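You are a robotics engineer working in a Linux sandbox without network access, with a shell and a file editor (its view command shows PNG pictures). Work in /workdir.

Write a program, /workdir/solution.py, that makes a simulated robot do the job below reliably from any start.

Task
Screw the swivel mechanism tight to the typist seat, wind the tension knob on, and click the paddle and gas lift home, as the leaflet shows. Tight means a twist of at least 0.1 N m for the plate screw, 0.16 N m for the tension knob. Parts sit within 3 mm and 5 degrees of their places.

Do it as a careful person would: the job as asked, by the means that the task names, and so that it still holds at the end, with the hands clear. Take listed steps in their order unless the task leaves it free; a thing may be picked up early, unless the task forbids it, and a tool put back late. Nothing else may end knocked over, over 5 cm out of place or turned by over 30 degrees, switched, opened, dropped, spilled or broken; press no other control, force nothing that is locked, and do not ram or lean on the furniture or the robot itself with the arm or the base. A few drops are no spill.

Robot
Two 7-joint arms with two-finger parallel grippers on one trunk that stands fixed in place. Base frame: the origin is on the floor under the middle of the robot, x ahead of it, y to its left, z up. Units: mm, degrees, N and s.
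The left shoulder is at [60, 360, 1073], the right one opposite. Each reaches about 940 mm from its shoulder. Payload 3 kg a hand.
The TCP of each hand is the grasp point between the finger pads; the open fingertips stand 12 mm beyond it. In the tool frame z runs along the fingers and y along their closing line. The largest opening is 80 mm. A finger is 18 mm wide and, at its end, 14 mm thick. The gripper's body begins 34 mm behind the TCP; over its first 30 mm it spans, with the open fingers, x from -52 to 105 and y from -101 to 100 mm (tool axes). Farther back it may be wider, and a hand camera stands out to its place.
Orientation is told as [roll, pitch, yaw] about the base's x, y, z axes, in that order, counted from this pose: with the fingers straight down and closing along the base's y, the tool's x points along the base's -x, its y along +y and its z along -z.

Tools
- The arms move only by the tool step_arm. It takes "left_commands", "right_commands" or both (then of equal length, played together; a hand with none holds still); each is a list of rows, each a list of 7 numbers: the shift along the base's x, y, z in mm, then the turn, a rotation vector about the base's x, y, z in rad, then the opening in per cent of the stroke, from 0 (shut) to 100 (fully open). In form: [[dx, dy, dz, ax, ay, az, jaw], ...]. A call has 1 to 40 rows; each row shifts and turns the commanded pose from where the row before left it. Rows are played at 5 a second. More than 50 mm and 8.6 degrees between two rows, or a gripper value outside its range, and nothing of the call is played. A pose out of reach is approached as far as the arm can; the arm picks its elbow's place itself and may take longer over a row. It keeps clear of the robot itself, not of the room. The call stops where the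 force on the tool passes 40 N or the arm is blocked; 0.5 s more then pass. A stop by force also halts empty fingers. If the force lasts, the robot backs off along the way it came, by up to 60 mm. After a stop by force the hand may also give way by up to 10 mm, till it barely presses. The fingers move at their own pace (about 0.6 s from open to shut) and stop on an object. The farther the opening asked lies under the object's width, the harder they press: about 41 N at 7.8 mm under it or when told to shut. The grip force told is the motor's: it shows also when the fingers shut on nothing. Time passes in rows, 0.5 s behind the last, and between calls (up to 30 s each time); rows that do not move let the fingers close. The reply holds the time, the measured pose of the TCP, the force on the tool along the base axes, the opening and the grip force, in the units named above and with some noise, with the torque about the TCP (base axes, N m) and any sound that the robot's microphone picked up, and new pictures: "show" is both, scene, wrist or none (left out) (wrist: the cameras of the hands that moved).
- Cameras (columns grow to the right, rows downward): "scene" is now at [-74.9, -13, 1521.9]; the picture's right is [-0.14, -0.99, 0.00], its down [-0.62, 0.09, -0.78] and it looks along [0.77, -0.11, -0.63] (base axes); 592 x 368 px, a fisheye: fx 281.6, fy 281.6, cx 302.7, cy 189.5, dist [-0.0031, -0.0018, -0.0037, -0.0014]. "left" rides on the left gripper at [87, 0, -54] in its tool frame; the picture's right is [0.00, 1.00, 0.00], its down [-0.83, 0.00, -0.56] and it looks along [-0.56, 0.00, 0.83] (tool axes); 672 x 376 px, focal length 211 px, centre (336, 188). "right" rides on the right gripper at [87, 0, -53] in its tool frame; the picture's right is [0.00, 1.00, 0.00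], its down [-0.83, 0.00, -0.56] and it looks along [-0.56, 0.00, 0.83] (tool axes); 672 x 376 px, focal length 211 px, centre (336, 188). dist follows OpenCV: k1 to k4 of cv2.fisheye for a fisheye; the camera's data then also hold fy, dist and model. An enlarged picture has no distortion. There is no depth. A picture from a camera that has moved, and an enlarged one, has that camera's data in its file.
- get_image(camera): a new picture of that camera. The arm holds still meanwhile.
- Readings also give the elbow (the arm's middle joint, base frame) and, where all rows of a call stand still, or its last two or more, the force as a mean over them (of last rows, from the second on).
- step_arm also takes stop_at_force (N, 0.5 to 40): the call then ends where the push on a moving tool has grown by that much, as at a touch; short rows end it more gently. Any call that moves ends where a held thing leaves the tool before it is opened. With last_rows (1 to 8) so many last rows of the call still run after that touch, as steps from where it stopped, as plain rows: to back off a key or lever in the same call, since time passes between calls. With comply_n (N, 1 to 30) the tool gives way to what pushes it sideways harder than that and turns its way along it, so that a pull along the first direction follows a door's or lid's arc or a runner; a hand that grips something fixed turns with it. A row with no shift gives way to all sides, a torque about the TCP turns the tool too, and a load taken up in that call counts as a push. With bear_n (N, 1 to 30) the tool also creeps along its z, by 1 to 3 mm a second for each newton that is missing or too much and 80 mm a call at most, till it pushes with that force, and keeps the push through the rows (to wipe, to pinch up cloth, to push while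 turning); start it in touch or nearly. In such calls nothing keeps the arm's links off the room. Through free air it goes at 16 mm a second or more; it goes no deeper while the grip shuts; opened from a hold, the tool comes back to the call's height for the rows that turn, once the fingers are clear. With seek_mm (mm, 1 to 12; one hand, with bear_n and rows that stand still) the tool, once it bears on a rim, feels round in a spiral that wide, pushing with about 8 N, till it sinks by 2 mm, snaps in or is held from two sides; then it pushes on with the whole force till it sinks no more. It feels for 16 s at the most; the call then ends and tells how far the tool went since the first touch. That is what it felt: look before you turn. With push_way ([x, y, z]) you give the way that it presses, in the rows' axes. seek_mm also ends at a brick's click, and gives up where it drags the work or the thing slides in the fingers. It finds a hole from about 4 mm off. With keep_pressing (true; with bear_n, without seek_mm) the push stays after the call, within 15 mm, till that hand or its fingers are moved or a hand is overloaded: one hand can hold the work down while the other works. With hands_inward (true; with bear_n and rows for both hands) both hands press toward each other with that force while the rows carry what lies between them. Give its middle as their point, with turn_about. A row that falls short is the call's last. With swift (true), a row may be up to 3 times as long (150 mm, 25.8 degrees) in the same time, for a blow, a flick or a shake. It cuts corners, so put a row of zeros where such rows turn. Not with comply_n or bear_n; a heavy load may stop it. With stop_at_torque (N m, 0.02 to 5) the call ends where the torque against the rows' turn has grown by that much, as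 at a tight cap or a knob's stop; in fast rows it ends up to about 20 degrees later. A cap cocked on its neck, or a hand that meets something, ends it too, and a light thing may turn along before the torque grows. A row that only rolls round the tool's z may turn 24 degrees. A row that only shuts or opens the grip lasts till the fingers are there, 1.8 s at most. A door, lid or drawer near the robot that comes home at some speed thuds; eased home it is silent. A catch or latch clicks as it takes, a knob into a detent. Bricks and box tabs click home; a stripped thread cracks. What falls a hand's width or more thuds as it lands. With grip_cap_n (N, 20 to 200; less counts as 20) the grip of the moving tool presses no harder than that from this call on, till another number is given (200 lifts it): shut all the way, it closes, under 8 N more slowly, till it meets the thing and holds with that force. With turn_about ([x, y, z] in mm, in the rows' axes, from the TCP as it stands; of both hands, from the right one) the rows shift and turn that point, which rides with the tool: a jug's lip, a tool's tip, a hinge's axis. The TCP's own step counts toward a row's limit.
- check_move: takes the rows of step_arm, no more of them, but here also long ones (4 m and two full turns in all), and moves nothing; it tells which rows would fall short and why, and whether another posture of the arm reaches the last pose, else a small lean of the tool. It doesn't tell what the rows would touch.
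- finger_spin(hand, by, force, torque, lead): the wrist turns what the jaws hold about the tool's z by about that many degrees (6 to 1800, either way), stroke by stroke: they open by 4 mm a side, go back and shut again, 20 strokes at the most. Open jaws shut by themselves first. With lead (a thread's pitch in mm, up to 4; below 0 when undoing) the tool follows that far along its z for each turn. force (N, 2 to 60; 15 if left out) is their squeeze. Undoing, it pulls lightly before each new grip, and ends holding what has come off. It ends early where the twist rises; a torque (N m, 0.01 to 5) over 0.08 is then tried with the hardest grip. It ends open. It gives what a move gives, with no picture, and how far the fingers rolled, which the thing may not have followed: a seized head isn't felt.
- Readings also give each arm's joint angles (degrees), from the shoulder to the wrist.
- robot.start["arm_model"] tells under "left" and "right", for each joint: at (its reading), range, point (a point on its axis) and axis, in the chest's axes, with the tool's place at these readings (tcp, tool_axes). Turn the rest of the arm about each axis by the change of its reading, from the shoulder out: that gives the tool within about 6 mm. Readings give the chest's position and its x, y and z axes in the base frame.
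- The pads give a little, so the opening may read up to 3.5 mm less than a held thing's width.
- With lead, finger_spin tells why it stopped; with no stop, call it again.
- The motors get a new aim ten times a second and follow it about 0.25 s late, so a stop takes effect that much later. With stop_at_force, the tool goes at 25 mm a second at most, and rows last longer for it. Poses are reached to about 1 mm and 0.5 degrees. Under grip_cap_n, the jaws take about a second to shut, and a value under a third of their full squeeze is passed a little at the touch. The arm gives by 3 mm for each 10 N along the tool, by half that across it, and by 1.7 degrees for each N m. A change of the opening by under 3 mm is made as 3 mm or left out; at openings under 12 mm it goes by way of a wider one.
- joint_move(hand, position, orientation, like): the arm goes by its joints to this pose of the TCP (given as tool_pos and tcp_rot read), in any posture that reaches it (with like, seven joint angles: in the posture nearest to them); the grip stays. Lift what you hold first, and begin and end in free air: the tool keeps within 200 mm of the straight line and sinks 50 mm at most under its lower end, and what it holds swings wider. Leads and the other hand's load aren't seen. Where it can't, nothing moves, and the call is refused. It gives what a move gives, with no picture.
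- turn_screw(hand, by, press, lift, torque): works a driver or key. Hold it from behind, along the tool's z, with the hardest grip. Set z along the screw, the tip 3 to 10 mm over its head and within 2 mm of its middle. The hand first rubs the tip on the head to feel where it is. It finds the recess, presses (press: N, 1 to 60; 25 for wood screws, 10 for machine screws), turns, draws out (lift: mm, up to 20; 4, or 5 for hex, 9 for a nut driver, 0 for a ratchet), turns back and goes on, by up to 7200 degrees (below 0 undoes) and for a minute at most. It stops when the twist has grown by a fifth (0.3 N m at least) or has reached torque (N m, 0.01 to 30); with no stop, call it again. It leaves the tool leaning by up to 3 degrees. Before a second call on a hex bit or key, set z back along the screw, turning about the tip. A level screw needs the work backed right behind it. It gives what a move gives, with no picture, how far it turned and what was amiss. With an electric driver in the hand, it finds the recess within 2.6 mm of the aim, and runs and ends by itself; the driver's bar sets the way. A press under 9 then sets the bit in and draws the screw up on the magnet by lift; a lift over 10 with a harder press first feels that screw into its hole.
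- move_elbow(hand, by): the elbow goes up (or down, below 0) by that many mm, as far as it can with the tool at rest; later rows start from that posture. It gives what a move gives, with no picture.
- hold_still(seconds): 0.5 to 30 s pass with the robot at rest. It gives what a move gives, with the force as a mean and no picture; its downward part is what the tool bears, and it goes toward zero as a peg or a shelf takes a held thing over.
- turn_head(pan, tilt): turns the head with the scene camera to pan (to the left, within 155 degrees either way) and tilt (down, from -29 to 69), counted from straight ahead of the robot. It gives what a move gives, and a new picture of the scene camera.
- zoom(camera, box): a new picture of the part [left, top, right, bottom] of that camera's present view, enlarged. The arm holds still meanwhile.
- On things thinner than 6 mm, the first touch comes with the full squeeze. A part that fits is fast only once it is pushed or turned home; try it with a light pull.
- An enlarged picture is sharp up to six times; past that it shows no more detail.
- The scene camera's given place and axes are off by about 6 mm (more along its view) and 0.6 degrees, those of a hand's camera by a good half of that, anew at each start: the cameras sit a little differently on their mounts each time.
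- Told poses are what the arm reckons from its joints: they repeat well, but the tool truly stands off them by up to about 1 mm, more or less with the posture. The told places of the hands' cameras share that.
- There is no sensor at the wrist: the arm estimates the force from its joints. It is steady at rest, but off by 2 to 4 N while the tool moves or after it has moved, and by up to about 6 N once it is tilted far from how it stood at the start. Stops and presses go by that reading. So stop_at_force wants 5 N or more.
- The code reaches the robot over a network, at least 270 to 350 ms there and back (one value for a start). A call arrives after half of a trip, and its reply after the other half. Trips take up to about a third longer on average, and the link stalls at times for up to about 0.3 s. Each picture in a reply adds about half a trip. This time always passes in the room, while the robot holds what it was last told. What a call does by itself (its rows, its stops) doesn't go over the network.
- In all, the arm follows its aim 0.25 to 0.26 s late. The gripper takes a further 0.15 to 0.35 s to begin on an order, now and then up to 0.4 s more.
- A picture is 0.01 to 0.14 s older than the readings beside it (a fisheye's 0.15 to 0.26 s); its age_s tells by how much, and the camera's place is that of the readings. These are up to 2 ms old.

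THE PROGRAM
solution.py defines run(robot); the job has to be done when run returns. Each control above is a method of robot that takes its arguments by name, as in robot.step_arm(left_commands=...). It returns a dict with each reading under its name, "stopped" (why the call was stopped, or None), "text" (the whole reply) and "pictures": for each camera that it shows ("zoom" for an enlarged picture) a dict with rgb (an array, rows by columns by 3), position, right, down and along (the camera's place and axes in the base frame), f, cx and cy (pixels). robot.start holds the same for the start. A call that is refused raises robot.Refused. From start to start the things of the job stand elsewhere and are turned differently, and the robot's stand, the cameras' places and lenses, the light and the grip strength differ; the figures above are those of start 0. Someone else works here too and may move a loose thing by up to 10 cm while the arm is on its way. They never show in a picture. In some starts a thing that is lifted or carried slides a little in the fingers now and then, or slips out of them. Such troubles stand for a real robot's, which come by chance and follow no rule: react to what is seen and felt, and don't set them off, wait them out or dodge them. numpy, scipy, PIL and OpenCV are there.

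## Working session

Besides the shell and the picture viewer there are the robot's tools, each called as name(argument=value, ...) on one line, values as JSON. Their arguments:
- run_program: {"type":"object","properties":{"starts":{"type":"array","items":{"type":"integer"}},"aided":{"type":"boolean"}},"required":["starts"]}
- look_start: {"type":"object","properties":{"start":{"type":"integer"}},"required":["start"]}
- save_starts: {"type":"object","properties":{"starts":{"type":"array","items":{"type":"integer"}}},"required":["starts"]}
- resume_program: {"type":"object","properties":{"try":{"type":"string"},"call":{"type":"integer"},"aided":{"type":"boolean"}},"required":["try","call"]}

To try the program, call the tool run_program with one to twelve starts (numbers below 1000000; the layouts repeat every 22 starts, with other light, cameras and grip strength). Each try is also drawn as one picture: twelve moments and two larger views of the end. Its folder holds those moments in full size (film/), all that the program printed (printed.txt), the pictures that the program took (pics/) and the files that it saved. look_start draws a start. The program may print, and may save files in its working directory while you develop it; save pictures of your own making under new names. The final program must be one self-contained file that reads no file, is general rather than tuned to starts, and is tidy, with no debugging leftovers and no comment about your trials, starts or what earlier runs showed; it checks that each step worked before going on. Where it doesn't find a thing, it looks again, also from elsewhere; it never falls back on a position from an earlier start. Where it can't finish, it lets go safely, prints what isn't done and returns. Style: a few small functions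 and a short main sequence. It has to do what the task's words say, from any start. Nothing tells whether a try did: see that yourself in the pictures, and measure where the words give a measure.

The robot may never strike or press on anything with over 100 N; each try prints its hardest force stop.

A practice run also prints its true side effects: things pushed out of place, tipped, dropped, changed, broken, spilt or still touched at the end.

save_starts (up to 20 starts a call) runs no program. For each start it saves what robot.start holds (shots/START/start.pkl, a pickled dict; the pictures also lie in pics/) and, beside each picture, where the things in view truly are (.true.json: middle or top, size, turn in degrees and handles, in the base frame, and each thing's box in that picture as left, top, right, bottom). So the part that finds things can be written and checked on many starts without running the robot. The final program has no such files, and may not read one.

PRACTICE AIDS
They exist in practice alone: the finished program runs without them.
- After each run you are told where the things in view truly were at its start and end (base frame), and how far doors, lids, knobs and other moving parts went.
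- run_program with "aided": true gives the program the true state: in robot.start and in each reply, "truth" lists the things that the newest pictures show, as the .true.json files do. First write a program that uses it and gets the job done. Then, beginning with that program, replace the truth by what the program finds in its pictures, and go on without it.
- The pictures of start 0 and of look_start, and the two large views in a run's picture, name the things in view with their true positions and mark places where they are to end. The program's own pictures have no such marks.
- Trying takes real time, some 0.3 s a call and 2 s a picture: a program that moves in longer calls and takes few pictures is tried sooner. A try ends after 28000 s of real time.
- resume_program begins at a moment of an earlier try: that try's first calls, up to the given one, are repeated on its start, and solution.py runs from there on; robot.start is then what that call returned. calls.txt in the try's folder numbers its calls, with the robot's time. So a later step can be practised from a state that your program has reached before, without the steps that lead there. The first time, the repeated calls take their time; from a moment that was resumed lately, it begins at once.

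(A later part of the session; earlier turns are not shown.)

```bash
cd /workdir; cat src/j_finish.py src/k_main.py; cat dev/hooks.py dev/off.py dev/see.py dev/ed.py dev/build.sh dev/e19.py dev/full.py
```

```text
def fetch(scene, thing, goals, grips):
    """Take a thing up for one of the goals; if no hand can, it is first put beside the seat. Gives arm and goal."""
    for _ in range(3):
        find(scene, scene.nearer(at(thing.pose)), thing)
        near = scene.nearer(at(thing.pose))
        for arm in (near, scene.other(near)):
            goal = pick(scene, arm, thing, goals, grips)
            if goal is not None:
                return arm, goal
        beside = apply(scene.station, BENCH.min(0)) * [1, 0, 0] + [50, scene.seat[1, 3] + 240, 0]
        carry(scene, near, thing, resting_places(scene, near, thing, beside))
    raise Trouble(f'no hand finds a way to bring the {thing.part.name} to its place')


def bring_over(scene, thing, place, goals, grips, mark):
    """Bring a thing over the pin at a place, whose end looks like the mark; gives the arm and its pose as they meet."""
    arm, goal = fetch(scene, thing, goals, grips)
    end = sight(scene, arm, goal @ inverse(arm.held), mark, place)
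    return arm, shift(*end - at(goal)) @ goal @ inverse(arm.held)


def touch_top(scene, thing):
    """Lay shut fingers on the top of a fitted part; gives the arm and how much higher than expected it is."""
    top = apply(thing.pose, np.vstack(thing.part.pieces).max(0) * UP)
    arm, solids = scene.nearer(top), scene.solids(thing)
    arm.opening = 0
    for lean, yaw in product((0, 10, 20, 30), (180, 135, 225)):
        hand = hand_at(top, arm.outward(top) + yaw, lean) @ shift(z=-FINGERTIP)
        if free(solids, arm, hand) and arm.reaches(shift(z=20) @ hand):
            travel(scene, arm, shift(z=20) @ hand)
            if arm.feel(shift(z=-15) @ hand):
                return arm, arm.pose[2, 3] - hand[2, 3]
            break
    thing.fitted = False
    raise Trouble(f'the {thing.part.name} was not felt in its place')


def upright_grips(thing, floor):
    return [grip for grip in grips_from_above(thing, floor) if (thing.pose @ grip.pose)[2, 2] < -0.999]


def wind_knob(scene):
    """Set the knob on the stud, spin it till the twist rises, and feel that it has gone down."""
    knob = scene.knob
    find_seat(scene, scene.nearer(at(scene.seat)))
    stud = scene.mechanism.pose @ shift(*STUD)
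    if not knob.fitted:
        arm, hand = bring_over(scene, knob, stud, turns_at(stud), upright_grips, circle(3))
        mate(arm, hand, (0, 0, 0), 1.5, 15, (5,))
        arm.load = None
        for _ in range(7):
            knob.fitted = 'torque asked' in arm.use('finger_spin', by=1800, force=15, torque=0.3, lead=1.25)['text']
            if knob.fitted:
                break
        else:
            arm.load = knob
            raise Trouble('the knob did not catch its thread')
        knob.pose = stud @ shift(z=-KNOB_TRAVEL)
        let_go(arm, 58)
    arm, high = touch_top(scene, knob)
    let_go(arm, 0)
    if high > 5:
        raise Trouble('the knob is tight before it is down')


def press_home(scene, thing):
    """Press on the top of a part, harder and harder, till it snaps home."""
    arm, _ = touch_top(scene, thing)
    for force in (15, 22, 30):
        if not scene.heard('snap', 'click'):
            arm.bear(force)
    if not scene.heard('snap', 'click'):
        arm.feel(shift(z=-6) @ arm.aim, force=15, step=0.3)
    else:
        arm.ease()
    let_go(arm, 0)
    if not scene.heard('snap', 'click'):
        raise Trouble(f'the {thing.part.name} did not click home')


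def side_grips(paddle, floor):
    return [grip for grip in grips_from_above(paddle, floor) if abs(grip.pose[0, 1]) > 0.9]


def fit_paddle(scene):
    paddle = scene.paddle
    find_seat(scene, scene.nearer(at(scene.seat)))
    if not paddle.fitted:
        tab = scene.mechanism.pose @ shift(*TAB)
        arm, hand = bring_over(scene, paddle, tab, [(tab @ turn('z', -90), 0)], side_grips, TAB_END)
        mate(arm, hand, (0, 0, 0), 5, 25, (4,))
        arm.bear(10)
        arm.ease()
        if not 11 < hand[2, 3] - arm.pose[2, 3] < 23:
            raise Trouble('the paddle did not go on its tab')
        let_go(arm, 34)
        paddle.fitted = True
    press_home(scene, paddle)


def fit_lift(scene):
    lift, arm = scene.lift, scene.right
    if not lift.fitted:
        find(scene, arm, lift)
        find_seat(scene, arm)
        sink_lift(scene, arm, apply(scene.mechanism.pose, SOCKET))
        lift.fitted = True
    press_home(scene, lift)


# ---------------------------------------------------------------- the main sequence

def recover(scene):
    """After trouble: note what has slipped out of a hand, put back what it still holds, and draw it back."""
    for arm in scene.arms:
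        arm.aim = arm.pose
        if arm.load and arm.grip(0) < 2:
            arm.load.pose = shift(*scene.floor(arm, at(arm.pose @ arm.held))) @ arm.load.part.rests[0]
            arm.load = None
        if arm.load:
            arm.move(arm.drawn_in(shift(z=30) @ arm.aim), step=6)
            return_driver(scene) if arm.load is scene.driver else put(scene, arm, arm.load.pose)
        elif length(at(arm.pose) - at(arm.home)) > 20:
            arm.grip(min(arm.width + 10, STROKE) if arm.width > 2 else 0)
            arm.move(arm.drawn_in(backed(arm.aim, 30)), step=6)


def attempt(scene, step):
    """Do a step, beginning it anew after trouble; tells whether it came out right."""
    scene.sounds.clear()
    for count in range(6):
        try:
            scene.retrying = count > 0
            if scene.retrying:
                recover(scene)
            step(scene)
            return True
        except Exception as trouble:
            print(f'{step.__name__}: {trouble}')
    return False


def stand_clear(scene):
    """Lower what a hand may still hold till it rests, let it go, and park both hands."""
    for arm in scene.arms:
        if arm.load:
            arm.feel(shift(z=-300) @ arm.aim, step=4)
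            let_go(arm, min(arm.width + 14, STROKE))
        park(scene, arm)


STEPS = [('find the parts', survey), ('lay the screws ready', lay_screws), ('draw the seat near', bring_seat_near),
         ('set the mechanism on the seat', place_mechanism), ('stand the screws in their holes', set_screws),
         ('drive the screws tight', drive_screws), ('wind the tension knob on', wind_knob),
         ('click the paddle home', fit_paddle), ('click the gas lift home', fit_lift)]


def run(robot):
    scene, steps = Scene(robot), list(STEPS)
    while steps and attempt(scene, steps[0][1]):
        steps.pop(0)
    if steps:
        attempt(scene, recover)
    attempt(scene, stand_clear)
    print('Not done: ' + '; '.join(words for words, _ in steps) if steps else 'The seat is assembled.')


# ======== dev hooks
import pickle, os, sys, time, traceback
from PIL import Image
np.set_printoptions(precision=1, suppress=True, linewidth=220)
TRUE={}; SHOTS=[0]; VERBOSE=[1]
def say(*a):
    if VERBOSE[0]: print(*a,flush=True)
LIMIT=[3000]
class Enough(BaseException): pass
class Proxy:
    def __init__(s,robot,n=0): s.robot,s.n,s.start,s.Refused,s.truth=robot,n,robot.start,robot.Refused,[]
    def __getattr__(s,name):
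        f=getattr(s.robot,name)
        def g(**k):
            s.n+=1; r=f(**k); s.last=r
            if r.get('clock',0)>LIMIT[0]: raise Enough
            if name in('zoom','get_image','turn_head'): s.truth=r.get('truth',[])
            extra=' | '.join(l for l in r['text'].split('\n') if l.startswith(('heard','stopped','fingers','strokes','sank','seek','went')))
            if (r.get('stopped') and 'as much as was asked' not in r['stopped']) or 'heard' in extra or name=='finger_spin' or 'seek_mm' in k: say(f'   #{s.n} {name} >',brief(r))
            return r
        return g
def brief(r):
    return ' | '.join(l for l in r['text'].split('\n') if not l.startswith(('left_','right_','chest','head','clock','left joints','right joints','stops so','truth')))[:330]
_shoot=Arm.shoot
def shoot(self,point,half):
    v=_shoot(self,point,half); v.truth=self.robot.truth; v.n=self.robot.n
    os.makedirs('v',exist_ok=True)
    pickle.dump(dict(rgb=v.rgb.astype(np.uint8),f=v.f,centre=v.centre,told=v.told,pose=v.pose,point=point,half=half,tcp=self.pose,held=self.held,width=self.width,side=self.side,bench=self.bench,truth=v.truth,by=[f.name for f in traceback.extract_stack()[-5:-1]]),open(f'v/{v.n:04d}.pkl','wb'))
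    return v
Arm.shoot=shoot
def draw(view,name,pieces=None,pose=None,marks=()):
    im=view.rgb.astype(np.uint8).copy()
    if pieces is not None:
        for u in view.project(apply(pose,outline(view,pieces,pose,5)[0])): cv2.circle(im,(int(u[0]),int(u[1])),0,(255,0,255),-1)
    for m in marks:
        u=view.project(m); cv2.drawMarker(im,(int(u[0]),int(u[1])),(0,255,0),cv2.MARKER_CROSS,9)
    Image.fromarray(im).save(f'd{view.n:04d}_{name}.png')
def true(scene,name,near=None,cam=None):
    if cam: scene.robot.get_image(camera=cam)
    T=[t for t in scene.robot.truth if name in t['name']]
    if near is not None: T=sorted(T,key=lambda t:length(np.array(t['centre'])-near))[:1]
    return [(t['centre'],t.get('yaw'),t.get('tilt')) for t in T]
def pp(pose): return 'None' if pose is None else f'{at(pose)} y{yaw_of(pose):.1f}'
def show(a,tag=''):
    r=a.readings; h=a.side
    say(tag,'#',a.robot.n,r['clock'],r[h+'_tool_pos'],r[h+'_tcp_rot'],'F',r[h+'_contact_force'],'w',a.width,'q',[int(q) for q in r[h+'_joint angles']])
PARTS={p.name:p for p in (MECHANISM,SCREW,KNOB,PADDLE,LIFT,DRIVER)}
def allthings(scene): return [scene.mechanism,scene.knob,scene.paddle,scene.lift,scene.driver,*scene.screws]
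def checkpoint(scene,name):
    T=allthings(scene)
    S=dict(n=scene.robot.n,scene={k:v for k,v in vars(scene).items() if isinstance(v,(np.ndarray,int,float,set))},things=[{k:v for k,v in vars(t).items() if k!='part'} for t in T],
           arms=[dict({k:v for k,v in vars(a).items() if k not in('robot','readings','load','sounds')},load=T.index(a.load) if a.load else None) for a in scene.arms],readings={k:v for k,v in scene.left.readings.items() if k not in('pictures','truth')})
    pickle.dump(S,open(f'ck_{name}.pkl','wb')); say('CHECKPOINT',name,'call',S['n'],'clock',scene.left.readings['clock'])
def restore(robot,path):
    S=pickle.load(open(path,'rb')); p=Proxy(robot,S['n']); p.start=S['readings']; scene=Scene(p); vars(scene).update(S['scene']); T=allthings(scene)
    for t,d in zip(T,S['things']): vars(t).update(d)
    for a,d in zip(scene.arms,S['arms']): vars(a).update(d); a.load=None if d['load'] is None else T[d['load']]
    return scene
def wrapf(name,after):
    f=globals()[name]
    def g(*a,**k):
        r=f(*a,**k); after(r,*a,**k); return r
    globals()[name]=g
wrapf('overview',lambda r,s:say('overview',pp(s.seat),at(s.station)))
wrapf('calibrate',lambda r,s,a:say('calibrate',a.side,at(a.mount),Rotation.from_matrix(a.mount[:3,:3]).as_rotvec(degrees=True).round(2).tolist(),pp(s.seat),true(s,'seat')))
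wrapf('find_driver',lambda r,s:say('driver',at(s.station),true(s,'electric')))
wrapf('matches',lambda r,s,a,v,t,near,reach:VERBOSE[0]>1 and say('  matches',v.n,t.part.name,near[:2].round(),[(round(float(c),2),*at(p)[:2].round().tolist()) for c,p in r[:3]]))
wrapf('carry',lambda r,s,a,t,g:say(' carried',r,a.side,t.part.name,'#',s.robot.n))
wrapf('inspect',lambda r,s,a,t,p,*k:say(' inspect',s.robot.n,t.part.name,r,pp(t.pose) if r else p,true(s,t.part.name,p)))
wrapf('sink_lift',lambda r,s,a,m:say(' sunk',at(s.lift.pose),true(s,'lift',cam=a.side)))
wrapf('take',lambda r,s,a,t,g:(say(' take',a.side,t.part.name,pp(t.pose),'lean',a.split(a.pose)[0][:2].round(),'cost',round(g.cost,1),'w',a.width,'#',s.robot.n)))
wrapf('move_both',lambda r,s,*a,**k:r and say('  both',r,at(s.left.pose),s.left.force,at(s.right.pose),s.right.force))
wrapf('find_seat',lambda r,s,a:say('seat',a.side,pp(s.seat),true(s,'seat')))
wrapf('misfit',lambda r,s,a:say('  misfit',round(r,2),(at(s.mechanism.pose)-at(s.seat))[:2],round(yaw_of(s.mechanism.pose)-yaw_of(s.seat),2),true(s,'mechanism')))
wrapf('drive',lambda r,s,t:say('  driven #',s.robot.n))

def wrapm(name,after):
    f=getattr(Arm,name)
    def g(self,*a,**k):
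        r=f(self,*a,**k); after(r,self,*a,**k); return r
    setattr(Arm,name,g)
def caller(): return traceback.extract_stack()[-4].name
wrapm('feel',lambda r,a,goal,**k:(VERBOSE[0]>1 or caller() not in ('close_on','put')) and say('   feel',caller(),'#',a.robot.n,r,at(a.pose)-at(goal),a.force))
wrapm('bear',lambda r,a,f,**k:caller() not in ('ease','drive') and say('   bear',caller(),f,at(a.pose),a.force))
wrapf('head_in',lambda r,v,p,kn,st:say('   head',v.n,None if r is None else (at(inverse(p)@r),np.degrees((inverse(p)@r)[:2,2]))))
wrapf('shape_in',lambda r,v,part,p,reach:(part is BIT or (r is None and part.sure!=0.55) or reach==8) and say('   shape',part.name,v.n,None if r is None else r-at(p),[round(float(m[0]),2) for m in match_shape(v,part,[p],reach)[:2]]))
wrapf('touch_top',lambda r,s,t:say('  top',t.part.name,r[0].side,round(r[1],1),true(s,t.part.name,cam=r[0].side)))
wrapf('peer',lambda r,s,a,k:say('  peer',k,a.side,'#',s.robot.n,r[0],None if r[1] is None else (r[1]-apply(s.mechanism.pose,HOLES[k]))[:2],None if r[2] is None else (r[2]-r[1])[:2]))
_mate=mate
def mate(arm,hand,*a):
    try: _mate(arm,hand,*a)
    finally: say('  mate',arm.load.part.name,'#',arm.robot.n,at(arm.pose)-at(hand))
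wrapf('recover',lambda r,s:say(' RECOVERED #',s.robot.n))
def logged(step):
    def g(scene):
        try: step(scene)
        except Exception as e:
            say('TROUBLE #',scene.robot.n,' < '.join(f.name for f in traceback.extract_tb(e.__traceback__)[::-1] if f.name!='g'))
            if not isinstance(e,Trouble): traceback.print_exc()
            raise
        checkpoint(scene,step.__name__)
    g.__name__=step.__name__; return g
STEPS=[(w,logged(f)) for w,f in STEPS]
_run,_Scene=run,Scene
def guarded(robot):
    try: _run(robot)
    except Enough: say('DEV TIME LIMIT')
def run(robot): guarded(Proxy(robot))
def resume(robot,path,first=None):
    """go on after the checkpoint's step"""
    global Scene,STEPS
    scene=restore(robot,'/workdir/runs/'+path); names=[f.__name__ for _,f in STEPS]
    STEPS=STEPS[names.index(first) if first else names.index(path.split('ck_')[1][:-4])+1:]
    Scene=lambda r:scene
    guarded(robot)
# offline helpers: loads the sources
import sys,glob,pickle; sys.path.insert(0,'/workdir/dev')
for f in sorted(glob.glob('/workdir/src/*.py')): exec(compile(open(f).read(),f,'exec'))
from sheet import sheet
np.set_printoptions(precision=2, suppress=True, linewidth=200)
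def unlog(e):
    v=View.__new__(View); v.rgb=e['rgb'].astype(np.float32); v.f=e['f']; v.centre=e['centre']; v.told=e['told']; v.pose=e['pose']; return v
def overlay(view,pieces,pose,crop=None,size=200,img=None):
    im=(view.rgb if img is None else np.dstack([img]*3) if img.ndim==2 else img).clip(0,255).astype(np.uint8)
    u=view.project(apply(pose,outline(view,pieces,pose,3)[0]))
    if crop:
        c=view.project(at(pose)); s=size/(2*crop*view.f/length(at(pose)-at(view.pose)))
        im=cv2.warpAffine(im,np.array([[s,0,size/2-s*(c[0]-.5)],[0,s,size/2-s*(c[1]-.5)]]),(size,size),flags=cv2.INTER_CUBIC); u=(u-c)*s+size/2+.5
    else: im=im.copy()
    for p in u: cv2.circle(im,(int(p[0]),int(p[1])),0,(255,0,255),-1)
    return im
def load(run,n):
    e=pickle.load(open(glob.glob(f'/workdir/runs/{run}/v/{n:04d}.pkl')[0],'rb')); v=unlog(e); v.e=e; v.n=n; return v
def views(run):
    return [load(run,int(f[-8:-4])) for f in sorted(glob.glob(f'/workdir/runs/{run}/v/*.pkl'))]
def label(im,t):
    im=np.ascontiguousarray(np.clip(im,0,255).astype(np.uint8)); cv2.putText(im,str(t),(4,26),0,.9,(255,0,255),2); return im
def bright(im,g=.65): return 255*(np.clip(im,0,255)/255.)**g
exec(open('/workdir/dev/off.py').read())
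run,cols,scale=sys.argv[1],int(sys.argv[2]),float(sys.argv[3])
V=[load(run,int(n)) for n in sys.argv[4:]] or views(run)
sheet([label(bright(v.rgb,.8),v.n) for v in V],cols,'/workdir/my/a.png',scale)
def sub(f,a,b,n=1):
    f='/workdir/'+f; s=open(f).read(); assert s.count(a)>=1,(f,a); open(f,'w').write(s.replace(a,b,n))
def redef(f,name,new):
    """replace a top-level function"""
    import re
    f='/workdir/'+f; s=open(f).read(); m=re.search(r'^def '+name+r'\(.*?(?=^\S|\Z)',s,re.S|re.M); assert m,name
    tail='\n\n' if m.end()<len(s) else ''
    open(f,'w').write(s[:m.start()]+(new.strip('\n')+'\n'+tail if new.strip() else '')+s[m.end():])
#!/bin/bash
# dev/build.sh experiment.py  -> solution.py for practice; without argument the plain program
cd /workdir
if [ -z "$1" ]; then cat src/*.py > solution.py; else cat src/*.py dev/hooks.py "$@" > solution.py; fi
python3 -m py_compile solution.py
def probe(scene, arm, screw, k, tests):
    hole = apply(scene.mechanism.pose, HOLES[k] + PLATE * UP)
    occ,h,b=peer(scene,arm,k); off=(b-h)
    say('peer',k,occ,h-hole,off)
    find(scene, arm, screw)
    goal = pick(scene, arm, screw, turns_at(shift(*hole - SCREW_TIP - 4.5 * UP)), level_grips)
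    hand=goal @ inverse(arm.held)
    travel(scene, arm, arm.drawn_in(shift(z=40) @ hand))
    hole=shape_in(arm.shoot(hole,16),circle(4.2),shift(*hole),8)+0.6*off
    def inhand():
        seen = head_in(arm.shoot(at(arm.pose @ arm.held), 14), arm.pose @ arm.held, arm.pose[:3, 0], 0.1)
        say('   true',true(scene,'screw',at(seen)))
        return inverse(arm.pose) @ seen
    arm.held=inhand(); say('held',at(arm.held))
    hand = level(*hole - SCREW_TIP, yaw_of(goal)) @ inverse(arm.held)
    for dx,dy,seek in tests:
        aim=hand@shift(dx,dy)
        arm.settle(shift(z=3) @ aim, apply(arm.held, SCREW_TIP))
        arm.feel(shift(z=-11) @ aim)
        depth=hand[2,3]-arm.pose[2,3]
        say('PROBE',dx,dy,'depth',round(depth,1),at(inverse(hand)@arm.pose))
        if depth<7 and seek:
            r=arm.bear(8,**({'seek_mm':seek} if seek>0 else {})); arm.ease()
            depth=hand[2,3]-arm.pose[2,3]
            say('  SEEK depth',round(depth,1),at(inverse(hand)@arm.pose))
        inhand()
        if depth>7: break
        arm.move(shift(z=depth+3)@arm.pose,step=3)
    let_go(arm,22)
    screw.pose=shift(*hole+6*UP)
    occ,h,b=peer(scene,arm,k); say('after',occ,h-hole,true(scene,'screw',hole))
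def run(robot):
    scene=restore(robot,'/workdir/runs/042_start3/ck_place_mechanism.pkl'); scene.retrying=False
    arm=scene.right
    find_seat(scene,arm)
    screws=sorted(scene.screws,key=lambda s:s.pose[1,3]); ks=np.argsort(apply(scene.seat,HOLES)[:,1])
    T=[[(2.5,0,0),(-2.5,0,0),(0,2.5,0),(0,-2.5,0),(1.7,0,0),(-1.7,0,0),(0,1.7,0),(0,-1.7,0),(1,0,0),(0,0,0)],
       [(2.0,0,2),(0,0,0)],[(0,2.0,2),(0,0,0)],[(-1.5,-1,-1),(-1.5,-1,3),(0,0,0)]]
    for s,k,t in zip(screws,ks,T):
        try: probe(scene,arm,s,k,t)
        except Trouble as e: say('TROUBLE',e); recover(scene)
    say(misfit(scene,scene.left))
```

```bash
cd /workdir; for s in 2 5; do echo "=== $s"; sed -n '/CHECKPOINT set_screws/,/CHECKPOINT drive/p' runs/044_start$s/printed.txt | cut -c1-220 | head -90; done; ls runs/044_start2; cat dev/sheet.py
```

```text
=== 2
CHECKPOINT set_screws call 420 clock 1020.6
 inspect 423 mechanism True [666.9  40.4 794.8] y-96.7 [([663.0, 17.0, 825.0], -97.0, 0)]
seat right [666.7  39.8 794.8] y-96.5 [([666.0, 39.0, 767.0], -96.0, 0)]
driver [ 804.8 -262.4  739.8] [([805.0, -263.0, 899.0], -90.0, 0)]
   shape bit 432 [ 3.6 -0.2  0. ] [0.57, 0.41]
   head 434 (array([-0.9,  0.3, -0.2]), array([ 5. , -1.5]))
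   feel drive # 438 True [-0.5 -0.4  8.6] [ 0.5 -1.7  1. ]
TROUBLE # 446 drive < drive_screws
drive_screws: a screw did not go down tight
   shape bit 450 [2.  0.6 0. ] [0.56, 0.39]
   shape circle 451 [ 1.4 -0.6  0. ] [0.63]
   feel return_driver # 456 True [ 1.  -0.7  3.5] [ 2.4 -1.3  0.9]
 RECOVERED # 458
 inspect 460 mechanism True [666.7  39.9 794.8] y-96.7 [([663.0, 17.0, 825.0], -97.0, 0)]
seat right [666.5  39.4 794.8] y-96.5 [([666.0, 39.0, 767.0], -96.0, 0)]
driver [ 809.5 -263.3  739.8] [([808.0, -264.0, 899.0], -90.0, 1)]
   shape bit 469 [-2.6  0.6  0. ] [0.58, 0.44]
   head 471 (array([-2.4,  0.4, -0.3]), array([ 6.9, -2.9]))
   feel drive # 476 True [-0.1 -0.2  4.2] [-0.8  0.3 -2.1]
   #479 step_arm > heard: click
  driven # 480
   shape bit 482 [2.  0.2 0. ] [0.47, 0.39]
   head 484 (array([ 1.3, -2.5,  0.1]), array([-7.6,  8.5]))
   feel drive # 489 True [-0.6  0.1  8.4] [ 0.2 -0.7  0.5]
TROUBLE # 497 drive < drive_screws
drive_screws: a screw did not go down tight
   shape bit 501 [-0.4  0.4  0. ] [0.5, 0.42]
   shape circle 502 [-3.4  0.2  0. ] [0.68]
   feel return_driver # 508 True [ 0.2  0.8 57.4] [-1.3  0.6 -2.6]
drive_screws: the driver did not go into its rack
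   shape bit 512 [ 1.  -0.6  0. ] [0.49, 0.41]
   shape circle 513 [-3.1  0.3  0. ] [0.69]
   feel return_driver # 518 False [-0.5 -1.1  3.7] [ 1.4 -1.1  2.8]
 RECOVERED # 521
 inspect 523 mechanism True [665.6  36.3 794.8] y-96.9 [([662.0, 13.0, 825.0], -97.0, 0)]
seat right [665.4  35.8 794.8] y-96.6 [([665.0, 38.0, 767.0], -97.0, 0)]
driver [ 804.3 -264.9  739.8] [([805.0, -264.0, 899.0], -90.0, 1)]
   shape bit 532 [4.6 2.6 0. ] [0.51, 0.43]
   head 534 (array([0.5, 1.7, 0.1]), array([-6.8,  8.5]))
   feel drive # 537 True [0.2 0.5 6.2] [ 1.7 -0.3  1.2]
TROUBLE # 545 drive < drive_screws
drive_screws: a screw did not go down tight
   shape bit 549 [-0.  -0.2  0. ] [0.57, 0.43]
   shape circle 550 [1.7 1.9 0. ] [0.65]
   feel return_driver # 554 True [0.1 1.  3.8] [ 0.4 -3.6  0.6]
 RECOVERED # 556
 inspect 558 mechanism True [665.8  36.6 794.8] y-96.8 [([662.0, 13.0, 825.0], -97.0, 0)]
seat right [665.6  36.1 794.8] y-96.6 [([665.0, 38.0, 767.0], -97.0, 0)]
driver [ 809.4 -258.6  739.8] [([808.0, -260.0, 899.0], -89.0, 2)]
   shape bit 567 [-2.2 -4.4  0. ] [0.53, 0.43]
   head 569 (array([-1.4, -0. , -0.1]), array([-6.3, 13.2]))
   feel drive # 571 True [ 0.3 -0.6  3.8] [-1.7 -2.   0. ]
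TROUBLE # 579 drive < drive_screws
drive_screws: a screw did not go down tight
   shape bit 583 [-0.   1.6  0. ] [0.53, 0.44]
   shape circle 584 [-3.8 -4.5  0. ] [0.66]
   feel return_driver # 588 True [ 0.1 -0.4  3.7] [ 1.8 -2.2 -1.1]
 RECOVERED # 590
 inspect 592 mechanism True [665.3  36.2 794.8] y-96.9 [([662.0, 13.0, 825.0], -97.0, 0)]
seat right [665.1  35.7 794.8] y-96.6 [([665.0, 38.0, 767.0], -97.0, 0)]
driver [ 804.6 -262.7  739.8] [([805.0, -263.0, 899.0], -90.0, 0)]
   shape bit 601 [ 3.6 -1.2  0. ] [0.54, 0.41]
   head 603 (array([-0.6,  0.8, -0.1]), array([-5.2, 10.5]))
   feel drive # 605 True [-0.3  0.6  4. ] [-1.6 -0.6 -1.6]
TROUBLE # 613 drive < drive_screws
drive_screws: a screw did not go down tight
   shape bit 617 [0.2 0.4 0. ] [0.57, 0.48]
   shape circle 618 [ 1.1 -0.4  0. ] [0.66]
   feel return_driver # 623 True [ 0.2 -0.9  3.8] [ 0.8 -1.3  0.7]
 RECOVERED # 625
Not done: drive the screws tight; wind the tension knob on; click the paddle home; click the gas lift home
=== 5
CHECKPOINT set_screws call 381 clock 934.0
 inspect 384 mechanism True [660.7  13.7 795. ] y-90.1 [([659.0, -11.0, 825.0], -90.0, 0)]
seat right [661.2  13.7 795. ] y-90.0 [([660.0, 12.0, 767.0], -90.0, 0)]
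driver [ 805.5 -262.   740. ] [([805.0, -263.0, 899.0], -90.0, 0), ([806.0, -263.0, 795.0], None, None)]
   shape bit 393 [ 3.  -0.6  0. ] [0.59, 0.44]
   head 395 (array([ 0.9, -0.3,  0.4]), array([0.6, 0.5]))
   feel drive # 398 True [-0.3  0.5  7. ] [-1.1  0.  -3.8]
   #401 step_arm > heard: click
  driven # 403
   shape bit 405 [0.6 0.4 0. ] [0.58, 0.43]
   head 407 (array([-1. , -1.4,  0.7]), array([ 1.8, -0.5]))
   feel drive # 413 True [0.4 0.5 7. ] [ 1.8  1.1 -1.8]
   #417 step_arm > heard: click
  driven # 419
   shape bit 421 [-0.6  0.6  0. ] [0.53, 0.5]
   head 423 (array([-5.1, -6.6, -0.1]), array([-10.9,   0.8]))
   feel drive # 428 True [-0.4  0.   7.7] [ 0.4 -0.2 -4.5]
   #432 step_arm > heard: click, click
  driven # 434
   shape bit 436 [0.2 0.2 0. ] [0.56, 0.53]
   head 438 (array([ 3.1,  3.5, -0. ]), array([-2.2, -1.5]))
   feel drive # 441 True [-0.3  0.4  7.8] [ 1.1  0.6 -3.8]
   #444 step_arm > heard: click
  driven # 445
   shape bit 448 [ 0.6 -0.4  0. ] [0.53, 0.5]
   shape circle 449 [ 1.1 -0.7  0. ] [0.65, 0.65]
   feel return_driver # 453 True [1.  0.7 4.6] [ 1.3  0.9 -4.7]
CHECKPOINT drive_screws call 455 clock 1106.9
calls.txt
ck_bring_seat_near.pkl
ck_lay_screws.pkl
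ck_place_mechanism.pkl
ck_set_screws.pkl
ck_survey.pkl
printed.txt
solution.py
v
import sys,pickle,numpy as np,cv2
from PIL import Image
def sheet(ims,cols,out,scale=1):
    ims=[cv2.resize(np.ascontiguousarray(i),None,fx=scale,fy=scale,interpolation=cv2.INTER_AREA) if scale!=1 else i for i in ims]
    h=max(i.shape[0] for i in ims); w=max(i.shape[1] for i in ims)
    g=np.zeros((h*-(-len(ims)//cols),w*cols,3),np.uint8)
    for k,i in enumerate(ims):
        if i.ndim==2: i=np.dstack([i]*3)
        g[k//cols*h:k//cols*h+i.shape[0],k%cols*w:k%cols*w+i.shape[1]]=np.clip(i,0,255)
    Image.fromarray(g).save(out)
```

```bash
cd /workdir; python3 dev/see.py 044_start2 2 1 432 434 469 471 482 484; sed -n '430,450p' runs/044_start2/calls.txt | cut -c1-300
```

```text
430 1055.3 s step_arm
431 1056.9 s step_arm
432 1057.3 s zoom
433 1061.4 s step_arm
434 1061.8 s zoom
435 1064.3 s step_arm
436 1065.8 s step_arm
437 1067.1 s step_arm
438 1070.1 s step_arm
439 1073.0 s step_arm
440 1075.9 s step_arm
441 1078.8 s step_arm
442 1081.6 s step_arm
443 1084.5 s step_arm
444 1087.3 s step_arm
445 1090.2 s step_arm
446 1092.3 s step_arm
447 1093.9 s step_arm
448 1095.8 s step_arm
449 1100.5 s step_arm
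450 1100.8 s zoom
```

View /workdir/my/a.png

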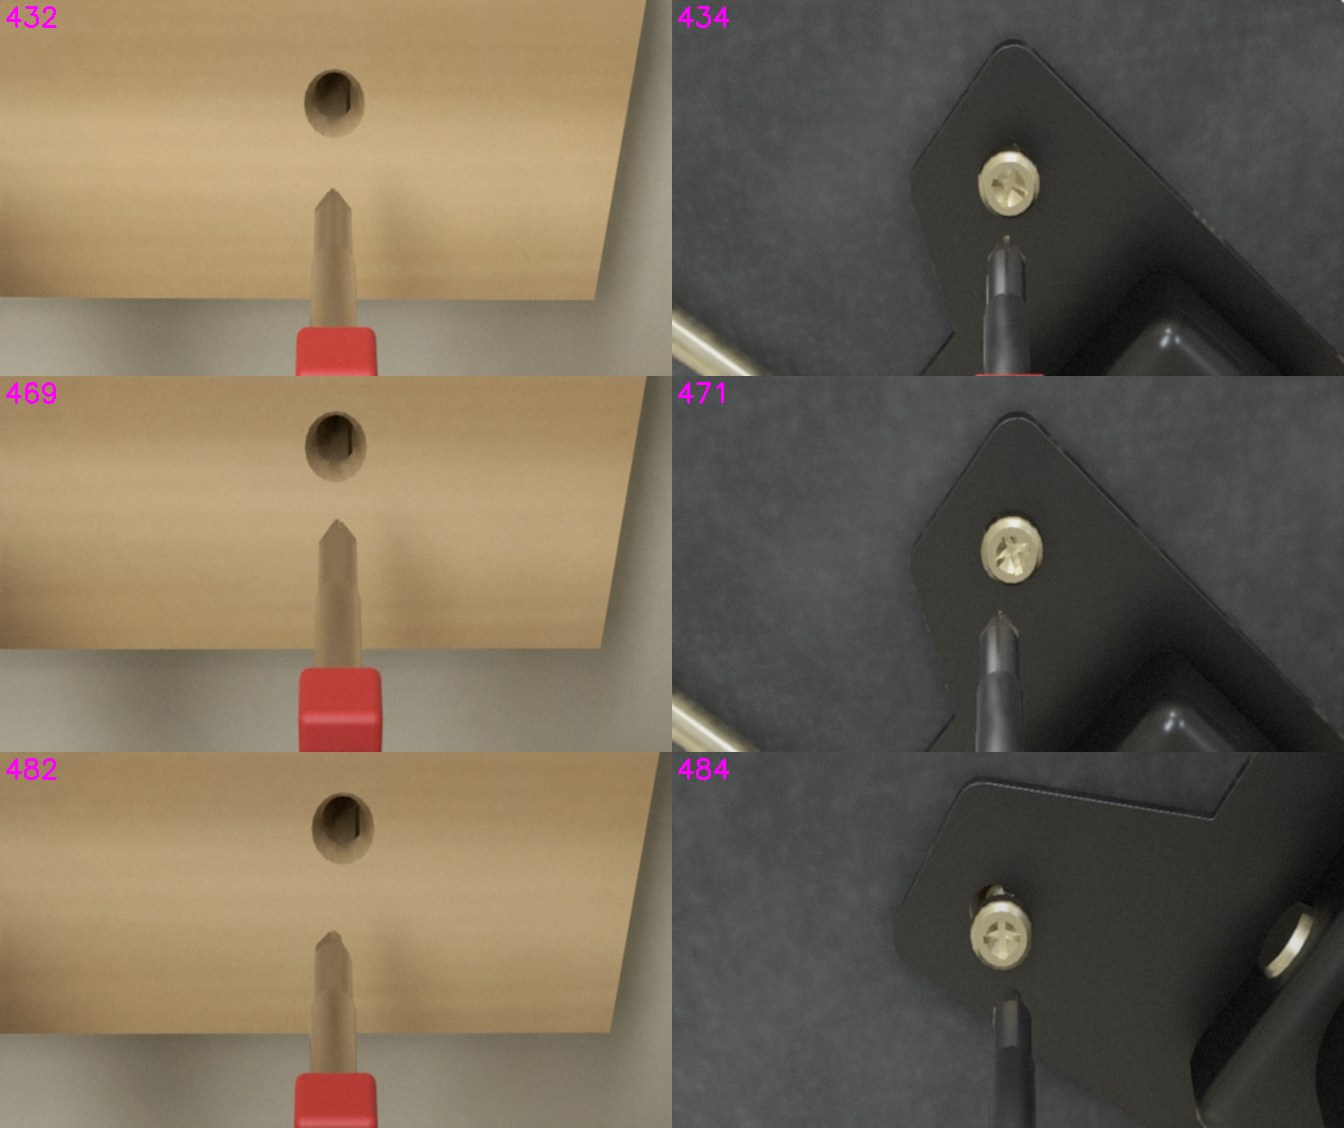

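```bash
cd /workdir; for s in 6 10 11 0 9; do echo "=== $s"; sed -n '/CHECKPOINT set_screws/,/CHECKPOINT drive/p' runs/044_start$s/printed.txt | grep -v "inspect\|^seat\|TROUBLE\|RECOVERED" | cut -c1-150 | head -60; done
```

```text
=== 6
CHECKPOINT set_screws call 342 clock 776.0
driver [ 803.8 -161.8  740.6] [([805.0, -162.0, 899.0], -90.0, 0), ([806.0, -162.0, 795.0], None, None)]
   shape bit 354 [5.  0.4 0. ] [0.58, 0.38]
   head 356 (array([-0.3, -0.8, -0.3]), array([ 2.6, -0.2]))
   feel drive # 360 True [0.5 0.4 5.8] [-3.7 -1.2 -2. ]
   #364 step_arm > heard: click
  driven # 366
   shape bit 368 [-0.   0.4  0. ] [0.58, 0.57]
   head 370 (array([-6.4, -4.6, -0.2]), array([1. , 3.1]))
   feel drive # 372 True [ 0.4 -0.1  5.9] [-1.4  0.1 -3.6]
drive_screws: a screw did not go down tight
   shape bit 385 [ 2.  -0.4  0. ] [0.6, 0.41]
   shape circle 386 [1.  0.5 0. ] [0.65]
   feel return_driver # 391 True [ 0.2  0.4 57.2] [-0.4  0.5 -2.8]
drive_screws: the driver did not go into its rack
   shape bit 395 [0.4 0.2 0. ] [0.57, 0.55]
   shape circle 396 [0.8 0.7 0. ] [0.64]
   feel return_driver # 398 True [ 2.3 -1.2 57.1] [ 1.1 -0.8 -2.5]
drive_screws: the driver did not go into its rack
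   shape bit 402 [19.2  0.8  0. ] [0.58, 0.58]
   shape circle 403 [1.  0.7 0. ] [0.64]
   feel return_driver # 412 True [ 2.1 -0.9 66.2] [-1.3 -1.3 -4.5]
drive_screws: the driver did not go into its rack
   shape bit 416 [ 0.2 -0.2  0. ] [0.6, 0.52]
   shape circle 417 None [0.26]
drive_screws: the hole in the rack was not seen
   shape bit 421 [-0.6 -0.6  0. ] [0.63, 0.49]
   shape circle 422 None [0.35, 0.27]
drive_screws: the hole in the rack was not seen
   shape bit 426 [-0.6 -0.   0. ] [0.61, 0.46]
   shape circle 427 None [0.21]
g: the hole in the rack was not seen
   shape bit 431 [0.6 0.2 0. ] [0.61, 0.45]
   shape circle 432 None [0.23]
g: the hole in the rack was not seen
   shape bit 436 [0.2 0.6 0. ] [0.63, 0.44]
   shape circle 437 None [0.25, 0.21]
g: the hole in the rack was not seen
   shape bit 441 [-0.2 -1.2  0. ] [0.6, 0.5]
   shape circle 442 None [0.27]
g: the hole in the rack was not seen
   shape bit 446 [-0.  -0.8  0. ] [0.61, 0.61]
   shape circle 447 None [0.21]
g: the hole in the rack was not seen
   shape bit 451 [0.8 0.4 0. ] [0.62, 0.48]
   shape circle 452 None []
g: the hole in the rack was not seen
   feel stand_clear # 453 True [  0.1   0.8 267.5] [-1.9 -0.8 -2.4]
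   #454 step_arm > heard: click, thud
Not done: drive the screws tight; wind the tension knob on; click the paddle home; click the gas lift home
=== 10
CHECKPOINT set_screws call 325 clock 757.0
driver [ 804.1 -162.7  740.1] [([805.0, -163.0, 899.0], -90.0, 0), ([806.0, -163.0, 795.0], None, None)]
   shape bit 337 [ 2.2 -1.   0. ] [0.57, 0.42]
   head 339 (array([-2.4,  0.8, -0.1]), array([ 9.1, -1.5]))
   feel drive # 342 True [-0.7 -0.2  8.4] [-0.8 -2.  -1.2]
   #347 step_arm > heard: click
  driven # 349
   shape bit 351 [3.  1.4 0. ] [0.56, 0.47]
   head 353 (array([ 0.8, -1.5, -0.1]), array([-0.1,  7.3]))
   feel drive # 356 True [0.2 0.9 6.3] [ 1.1 -1.6 -0.1]
drive_screws: a screw did not go down tight
   shape bit 369 [2.  0.4 0. ] [0.58, 0.51]
   shape circle 370 [0.8 0.8 0. ] [0.65]
   feel return_driver # 377 True [ 0.7 -0.1 56.9] [ 1.2 -2.6 -2.1]
drive_screws: the driver did not go into its rack
   shape bit 381 [-0.  -0.6  0. ] [0.57, 0.48]
   shape circle 382 [ 1.  -0.4  0. ] [0.67, 0.65]
   feel return_driver # 388 False [-0.4  1.3  3.6] [ 4.3 -2.2  2.5]
driver [ 804.3 -161.1  740.1] [([805.0, -162.0, 899.0], -90.0, 0), ([806.0, -162.0, 795.0], None, None)]
   shape bit 402 [ 3.6 -2.6  0. ] [0.56, 0.49]
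   head 404 (array([ 0. , -0.8,  0.8]), array([-28.5,  -1.9]))
   feel drive # 408 False [0.1 0.4 2.8] [-0.5 -2.5  2.6]
drive_screws: a screw did not go down tight
   shape bit 421 [0.2 0.8 0. ] [0.59, 0.52]
   shape circle 422 [ 0.5 -1.9  0. ] [0.63]
   feel return_driver # 427 True [0.1 0.8 2.8] [ 1.5 -2.4  0. ]
driver [ 810.4 -160.4  740.1] [([809.0, -161.0, 899.0], -90.0, 2), ([806.0, -162.0, 795.0], None, None)]
   shape bit 440 [-2.8 -1.   0. ] [0.51, 0.47]
   head 442 (array([-0.7, -0.9,  0.1]), array([-10.5,  -8.5]))
   feel drive # 444 True [0.  0.1 3.6] [-0.2 -2.3 -1.3]
drive_screws: a screw did not go down tight
   shape bit 457 [-2.2 -0.   0. ] [0.53, 0.42]
   shape circle 458 [-5.7 -1.6  0. ] [0.65]
   feel return_driver # 462 True [0.4 0.  3.6] [ 1.7 -3.7  0.9]
driver [ 802.9 -161.3  740.1] [([804.0, -162.0, 899.0], -90.0, 1), ([805.0, -162.0, 795.0], None, None)]
   shape bit 475 [ 4.4 -1.4  0. ] [0.56, 0.44]
   head 477 (array([-1.2, -1.6, -0.1]), array([-11.2,   2.4]))
   feel drive # 481 True [0.4 0.  2.5] [ 0.5 -1.6 -0.5]
drive_screws: a screw did not go down tight
   shape bit 494 [-0.2  0.4  0. ] [0.6, 0.5]
   shape circle 495 [ 2.2 -1.8  0. ] [0.68]
   feel return_driver # 500 True [-0.4 -1.3  2.5] [ 1.3 -2.   0.8]
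driver [ 805.4 -164.   740.1] [([806.0, -164.0, 899.0], -90.0, 0), ([806.0, -163.0, 795.0], None, None)]
   shape bit 513 [0.4 1.6 0. ] [0.61, 0.5]
   head 515 (array([-0.8, -1.3,  0.1]), array([-9.7, -4.5]))
   feel drive # 519 True [ 0.6 -0.5  4.8] [ 0.1 -2.6  0.4]
   #526 step_arm > heard: click
  driven # 528
   shape bit 530 [1.8 0.6 0. ] [0.53, 0.44]
   head 532 (array([-0.6, -0.8, -0. ]), array([-0.5, -3.6]))
   feel drive # 537 True [ 0.8 -0.1  8. ] [-1.3 -2.3 -1.2]
drive_screws: a screw did not go down tight
   shape bit 550 [-1.2 -0.8  0. ] [0.53, 0.53]
   shape circle 551 [-0.3  1.   0. ] [0.68]
   feel return_driver # 558 True [ 0.5 -0.1  4.9] [-1.1 -2.2 -0.5]
Not done: drive the screws tight; wind the tension knob on; click the paddle home; click the gas lift home
=== 11
CHECKPOINT set_screws call 408 clock 1051.1
driver [ 804.  -263.   740.1] [([805.0, -262.0, 899.0], -90.0, 0), ([806.0, -262.0, 795.0], None, None)]
   shape bit 420 [3.4 1.  0. ] [0.63, 0.47]
   head 422 (array([ 1. , -1.4,  0.1]), array([-6.7, 10.3]))
   feel drive # 424 True [ 0.2 -0.2  8.4] [-1.1  1.9 -1.3]
drive_screws: a screw did not go down tight
   shape bit 436 [ 1.  -0.8  0. ] [0.61, 0.44]
   shape circle 437 [ 1.7 -0.4  0. ] [0.64]
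   feel return_driver # 442 True [ 0.2 -0.5  3.5] [ 0.1  3.7 -2.2]
driver [ 809.1 -265.   740.1] [([808.0, -264.0, 899.0], -90.0, 1), ([806.0, -263.0, 795.0], None, None)]
   shape bit 455 [-1.6  1.8  0. ] [0.57, 0.48]
   head 457 (array([-1. , -1.4, -0.1]), array([-5.6,  2.9]))
   feel drive # 460 True [0.1 1.1 4.5] [-0.7  1.3 -1.3]
drive_screws: a screw did not go down tight
   shape bit 473 [-3.4 -0.8  0. ] [0.56, 0.51]
   shape circle 474 [-3.1  2.   0. ] [0.66]
   feel return_driver # 478 True [0.2 0.6 4.4] [ 0.4  2.1 -2.2]
driver [ 809.6 -262.7  740.1] [([808.0, -262.0, 899.0], -91.0, 1), ([806.0, -263.0, 795.0], None, None)]
   shape bit 491 [-1. -1.  0.] [0.56, 0.43]
   head 493 (array([-0.8, -2.3,  0.1]), array([-11.9,  12.1]))
   feel drive # 497 True [0.7 1.  3.7] [ 0.   2.5 -2.1]
drive_screws: a screw did not go down tight
   shape bit 509 [-0.4  1.   0. ] [0.52, 0.43]
   shape circle 510 [-3.6 -0.6  0. ] [0.66]
   feel return_driver # 513 True [0.2 1.4 3.8] [-0.2  1.8 -1. ]
driver [ 809.1 -258.8  740.1] [([808.0, -260.0, 899.0], -90.0, 2), ([806.0, -262.0, 795.0], None, None)]
   shape bit 526 [-3.2 -3.   0. ] [0.56, 0.47]
   head 528 (array([-1.5, -2.7, -0.1]), array([-6. ,  4.3]))
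   feel drive # 533 True [-0.1 -0.5  3.6] [-0.7  2.  -2.2]
drive_screws: a screw did not go down tight
   shape bit 546 [-0.4  0.6  0. ] [0.5, 0.4]
   shape circle 547 [-3.4 -4.4  0. ] [0.66]
   feel return_driver # 550 True [0.8 0.7 3.8] [ 0.1  1.8 -1.1]
driver [ 804.4 -258.7  740.1] [([805.0, -260.0, 899.0], -91.0, 1), ([805.0, -262.0, 795.0], None, None)]
   shape bit 563 [ 2.4 -4.2  0. ] [0.57, 0.41]
   head 565 (array([-0.5, -1.9,  0.1]), array([-9.6,  7. ]))
   feel drive # 570 True [-0.7  0.2  2.8] [ 0.5  1.3 -1.7]
drive_screws: a screw did not go down tight
   shape bit 582 [-1.8  3.2  0. ] [0.61, 0.53]
   shape circle 583 [ 1.4 -4.5  0. ] [0.67]
   feel return_driver # 587 True [ 1.8 -0.6  3.1] [-0.3  2.4 -0.9]
driver [ 809.9 -264.7  740.1] [([809.0, -264.0, 899.0], -90.0, 1), ([806.0, -263.0, 795.0], None, None)]
   shape bit 600 [-2.   1.8  0. ] [0.54, 0.49]
   head 602 (array([-2.3, -2.1, -0.1]), array([-0.3,  1. ]))
   feel drive # 608 True [0.2 0.  3.5] [ 0.6  1.7 -1.9]
drive_screws: a screw did not go down tight
   shape bit 621 [-0.4 -0.8  0. ] [0.48, 0.4]
   shape circle 622 [-4.1  1.7  0. ] [0.68]
   feel return_driver # 625 False [ 0.2 -0.1  3.7] [-1.1  2.9  3.1]
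Not done: drive the screws tight; wind the tension knob on; click the paddle home; click the gas lift home
=== 0
CHECKPOINT set_screws call 369 clock 908.0
driver [ 854.7 -360.3  740.5] [([855.0, -362.0, 899.0], -90.0, 0), ([856.0, -362.0, 795.0], None, None)]
   shape bit 380 [3.8 0.2 0. ] [0.6, 0.49]
   head 382 (array([-0.7,  0.8, -0.1]), array([ 2.2, -8.2]))
   feel drive # 387 True [0.6 0.1 5.4] [ 1.8  1.  -1.8]
   #394 step_arm > heard: click
  driven # 396
   shape bit 398 [ 0.6 -0.2  0. ] [0.62, 0.55]
   head 400 (array([ 0.3,  0. , -0.2]), array([ 6.2, -3.6]))
   feel drive # 405 True [0.4 0.3 8.1] [ 1.2  1.7 -1.4]
   #410 step_arm > heard: click
  driven # 412
   shape bit 414 [-0.4  0.8  0. ] [0.61, 0.56]
   head 416 (array([-2.9, -2.9, -0.4]), array([ 7.3, -1.2]))
   feel drive # 420 True [0.2 0.5 6. ] [ 2.   0.7 -1.2]
   #425 step_arm > heard: click
  driven # 427
   shape bit 429 [1.4 0.4 0. ] [0.63, 0.51]
   head 431 (array([-2. , -3.7, -0.2]), array([0.4, 7.8]))
   feel drive # 435 True [ 0.4 -0.2  8.6] [ 1.7  1.5 -2.9]
   #439 step_arm > heard: click
  driven # 441
   shape bit 443 [0.2 0.4 0. ] [0.58, 0.49]
   shape circle 444 [ 1.4 -0.7  0. ] [0.7]
   feel return_driver # 447 True [0.  0.2 3.7] [ 3.3  2.2 -1.8]
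CHECKPOINT drive_screws call 449 clock 1096.6
=== 9
CHECKPOINT set_screws call 358 clock 861.9
driver [ 804.8 -162.4  740.5] [([805.0, -162.0, 899.0], -90.0, 0), ([806.0, -162.0, 795.0], None, None)]
   shape bit 370 [2.2 0.2 0. ] [0.54, 0.44]
   head 372 (array([-1.3, -0.2, -0.2]), array([1.8, 7.4]))
   feel drive # 375 True [-0.3 -0.9 10. ] [ 1.4 -1.7 -1.4]
   #379 step_arm > heard: click
  driven # 381
   shape bit 383 [0.6 0.2 0. ] [0.5, 0.4]
   head 385 (array([ 1.6, -1.5, -0.2]), array([0.3, 7.5]))
   feel drive # 390 True [-0.1  0.5  7.9] [ 1.1 -1.  -2.5]
   #394 step_arm > heard: click
  driven # 396
   shape bit 398 [1.  0.2 0. ] [0.54, 0.47]
   head 400 (array([-1.8, -1.4, -0.2]), array([-2.9,  1.5]))
   feel drive # 404 True [0.8 0.5 8. ] [ 1.3  0.1 -1. ]
   #410 step_arm > heard: click
  driven # 412
   shape bit 414 [ 0.6 -0.4  0. ] [0.61, 0.41]
   head 416 (array([ 1.7, -0.4,  0.6]), array([1.3, 0.6]))
   feel drive # 422 True [-0.1  0.4  7.1] [ 2.7 -2.1 -3. ]
   #426 step_arm > heard: click
drive_screws: the right hand did not get where it should: out of reach
   shape bit 432 [ 1.4 -0.   0. ] [0.57, 0.41]
   shape circle 433 [ 0.8 -1.   0. ] [0.55, 0.31]
   feel return_driver # 436 True [-0.2 -0.2 59. ] [ 4.7 -0.1 -1.2]
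drive_screws: the driver did not go into its rack
   shape bit 440 [-0.   0.2  0. ] [0.57, 0.47]
   shape circle 441 [ 0.5 -0.7  0. ] [0.54]
   feel return_driver # 447 True [ 1.3 -0.6 58.2] [ 1.9 -0.7 -3.9]
drive_screws: the driver did not go into its rack
   shape bit 451 [ 0.6 -0.   0. ] [0.57, 0.4]
   shape circle 452 [ 0.8 -0.9  0. ] [0.56]
   feel return_driver # 454 True [0.9 1.3 5.1] [ 4.3  0.  -1.6]
CHECKPOINT drive_screws call 456 clock 1080.4
```

```bash
cd /workdir; grep -l turn_screw dev/*.py runs/*/solution.py runs/*/calls.txt 2>/dev/null | head -20; grep -h -B8 -A6 turn_screw dev/e*.py | head -120; grep -h turn_screw runs/*/printed.txt | head
```

```text
(no output)
```

```bash
cd /workdir; python3 dev/see.py 044_start11 3 0.75 422 457 493 528 565 602; cp my/a.png my/b.png; ls runs | tr '\n' ' '; ls start0/pics shots | head -30
```

```text
002_start0 003_start0 004_start0 005_start0 006_start0 007_start2 007_start3 008_start2 008_start3 009_start1 009_start2 010_start1 011_start1 012_start0 012_start8 012_start9 013_start0 014_start0 015_start0 016_start0 017_start0 018_start0 019_start0 020_start5 021_start5 022_start10 022_start5 023_start5 024_start5 025_start5 026_start5 027_start5 028_start5 029_start5 030_start5 031_start5 032_start5 033_start5 034_start5 035_start5 036_start5 037_start5 038_start5 039_start5 040_start5 041_start5 042_start0 042_start1 042_start2 042_start3 043_start3 044_start0 044_start1 044_start10 044_start11 044_start2 044_start4 044_start5 044_start6 044_start7 044_start8 044_start9 shots:
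0
1
10
11
2
3
4
5
6
7
8
9

start0/pics:
000_left.json
000_left.png
000_right.json
000_right.png
000_scene.json
000_scene.png
```

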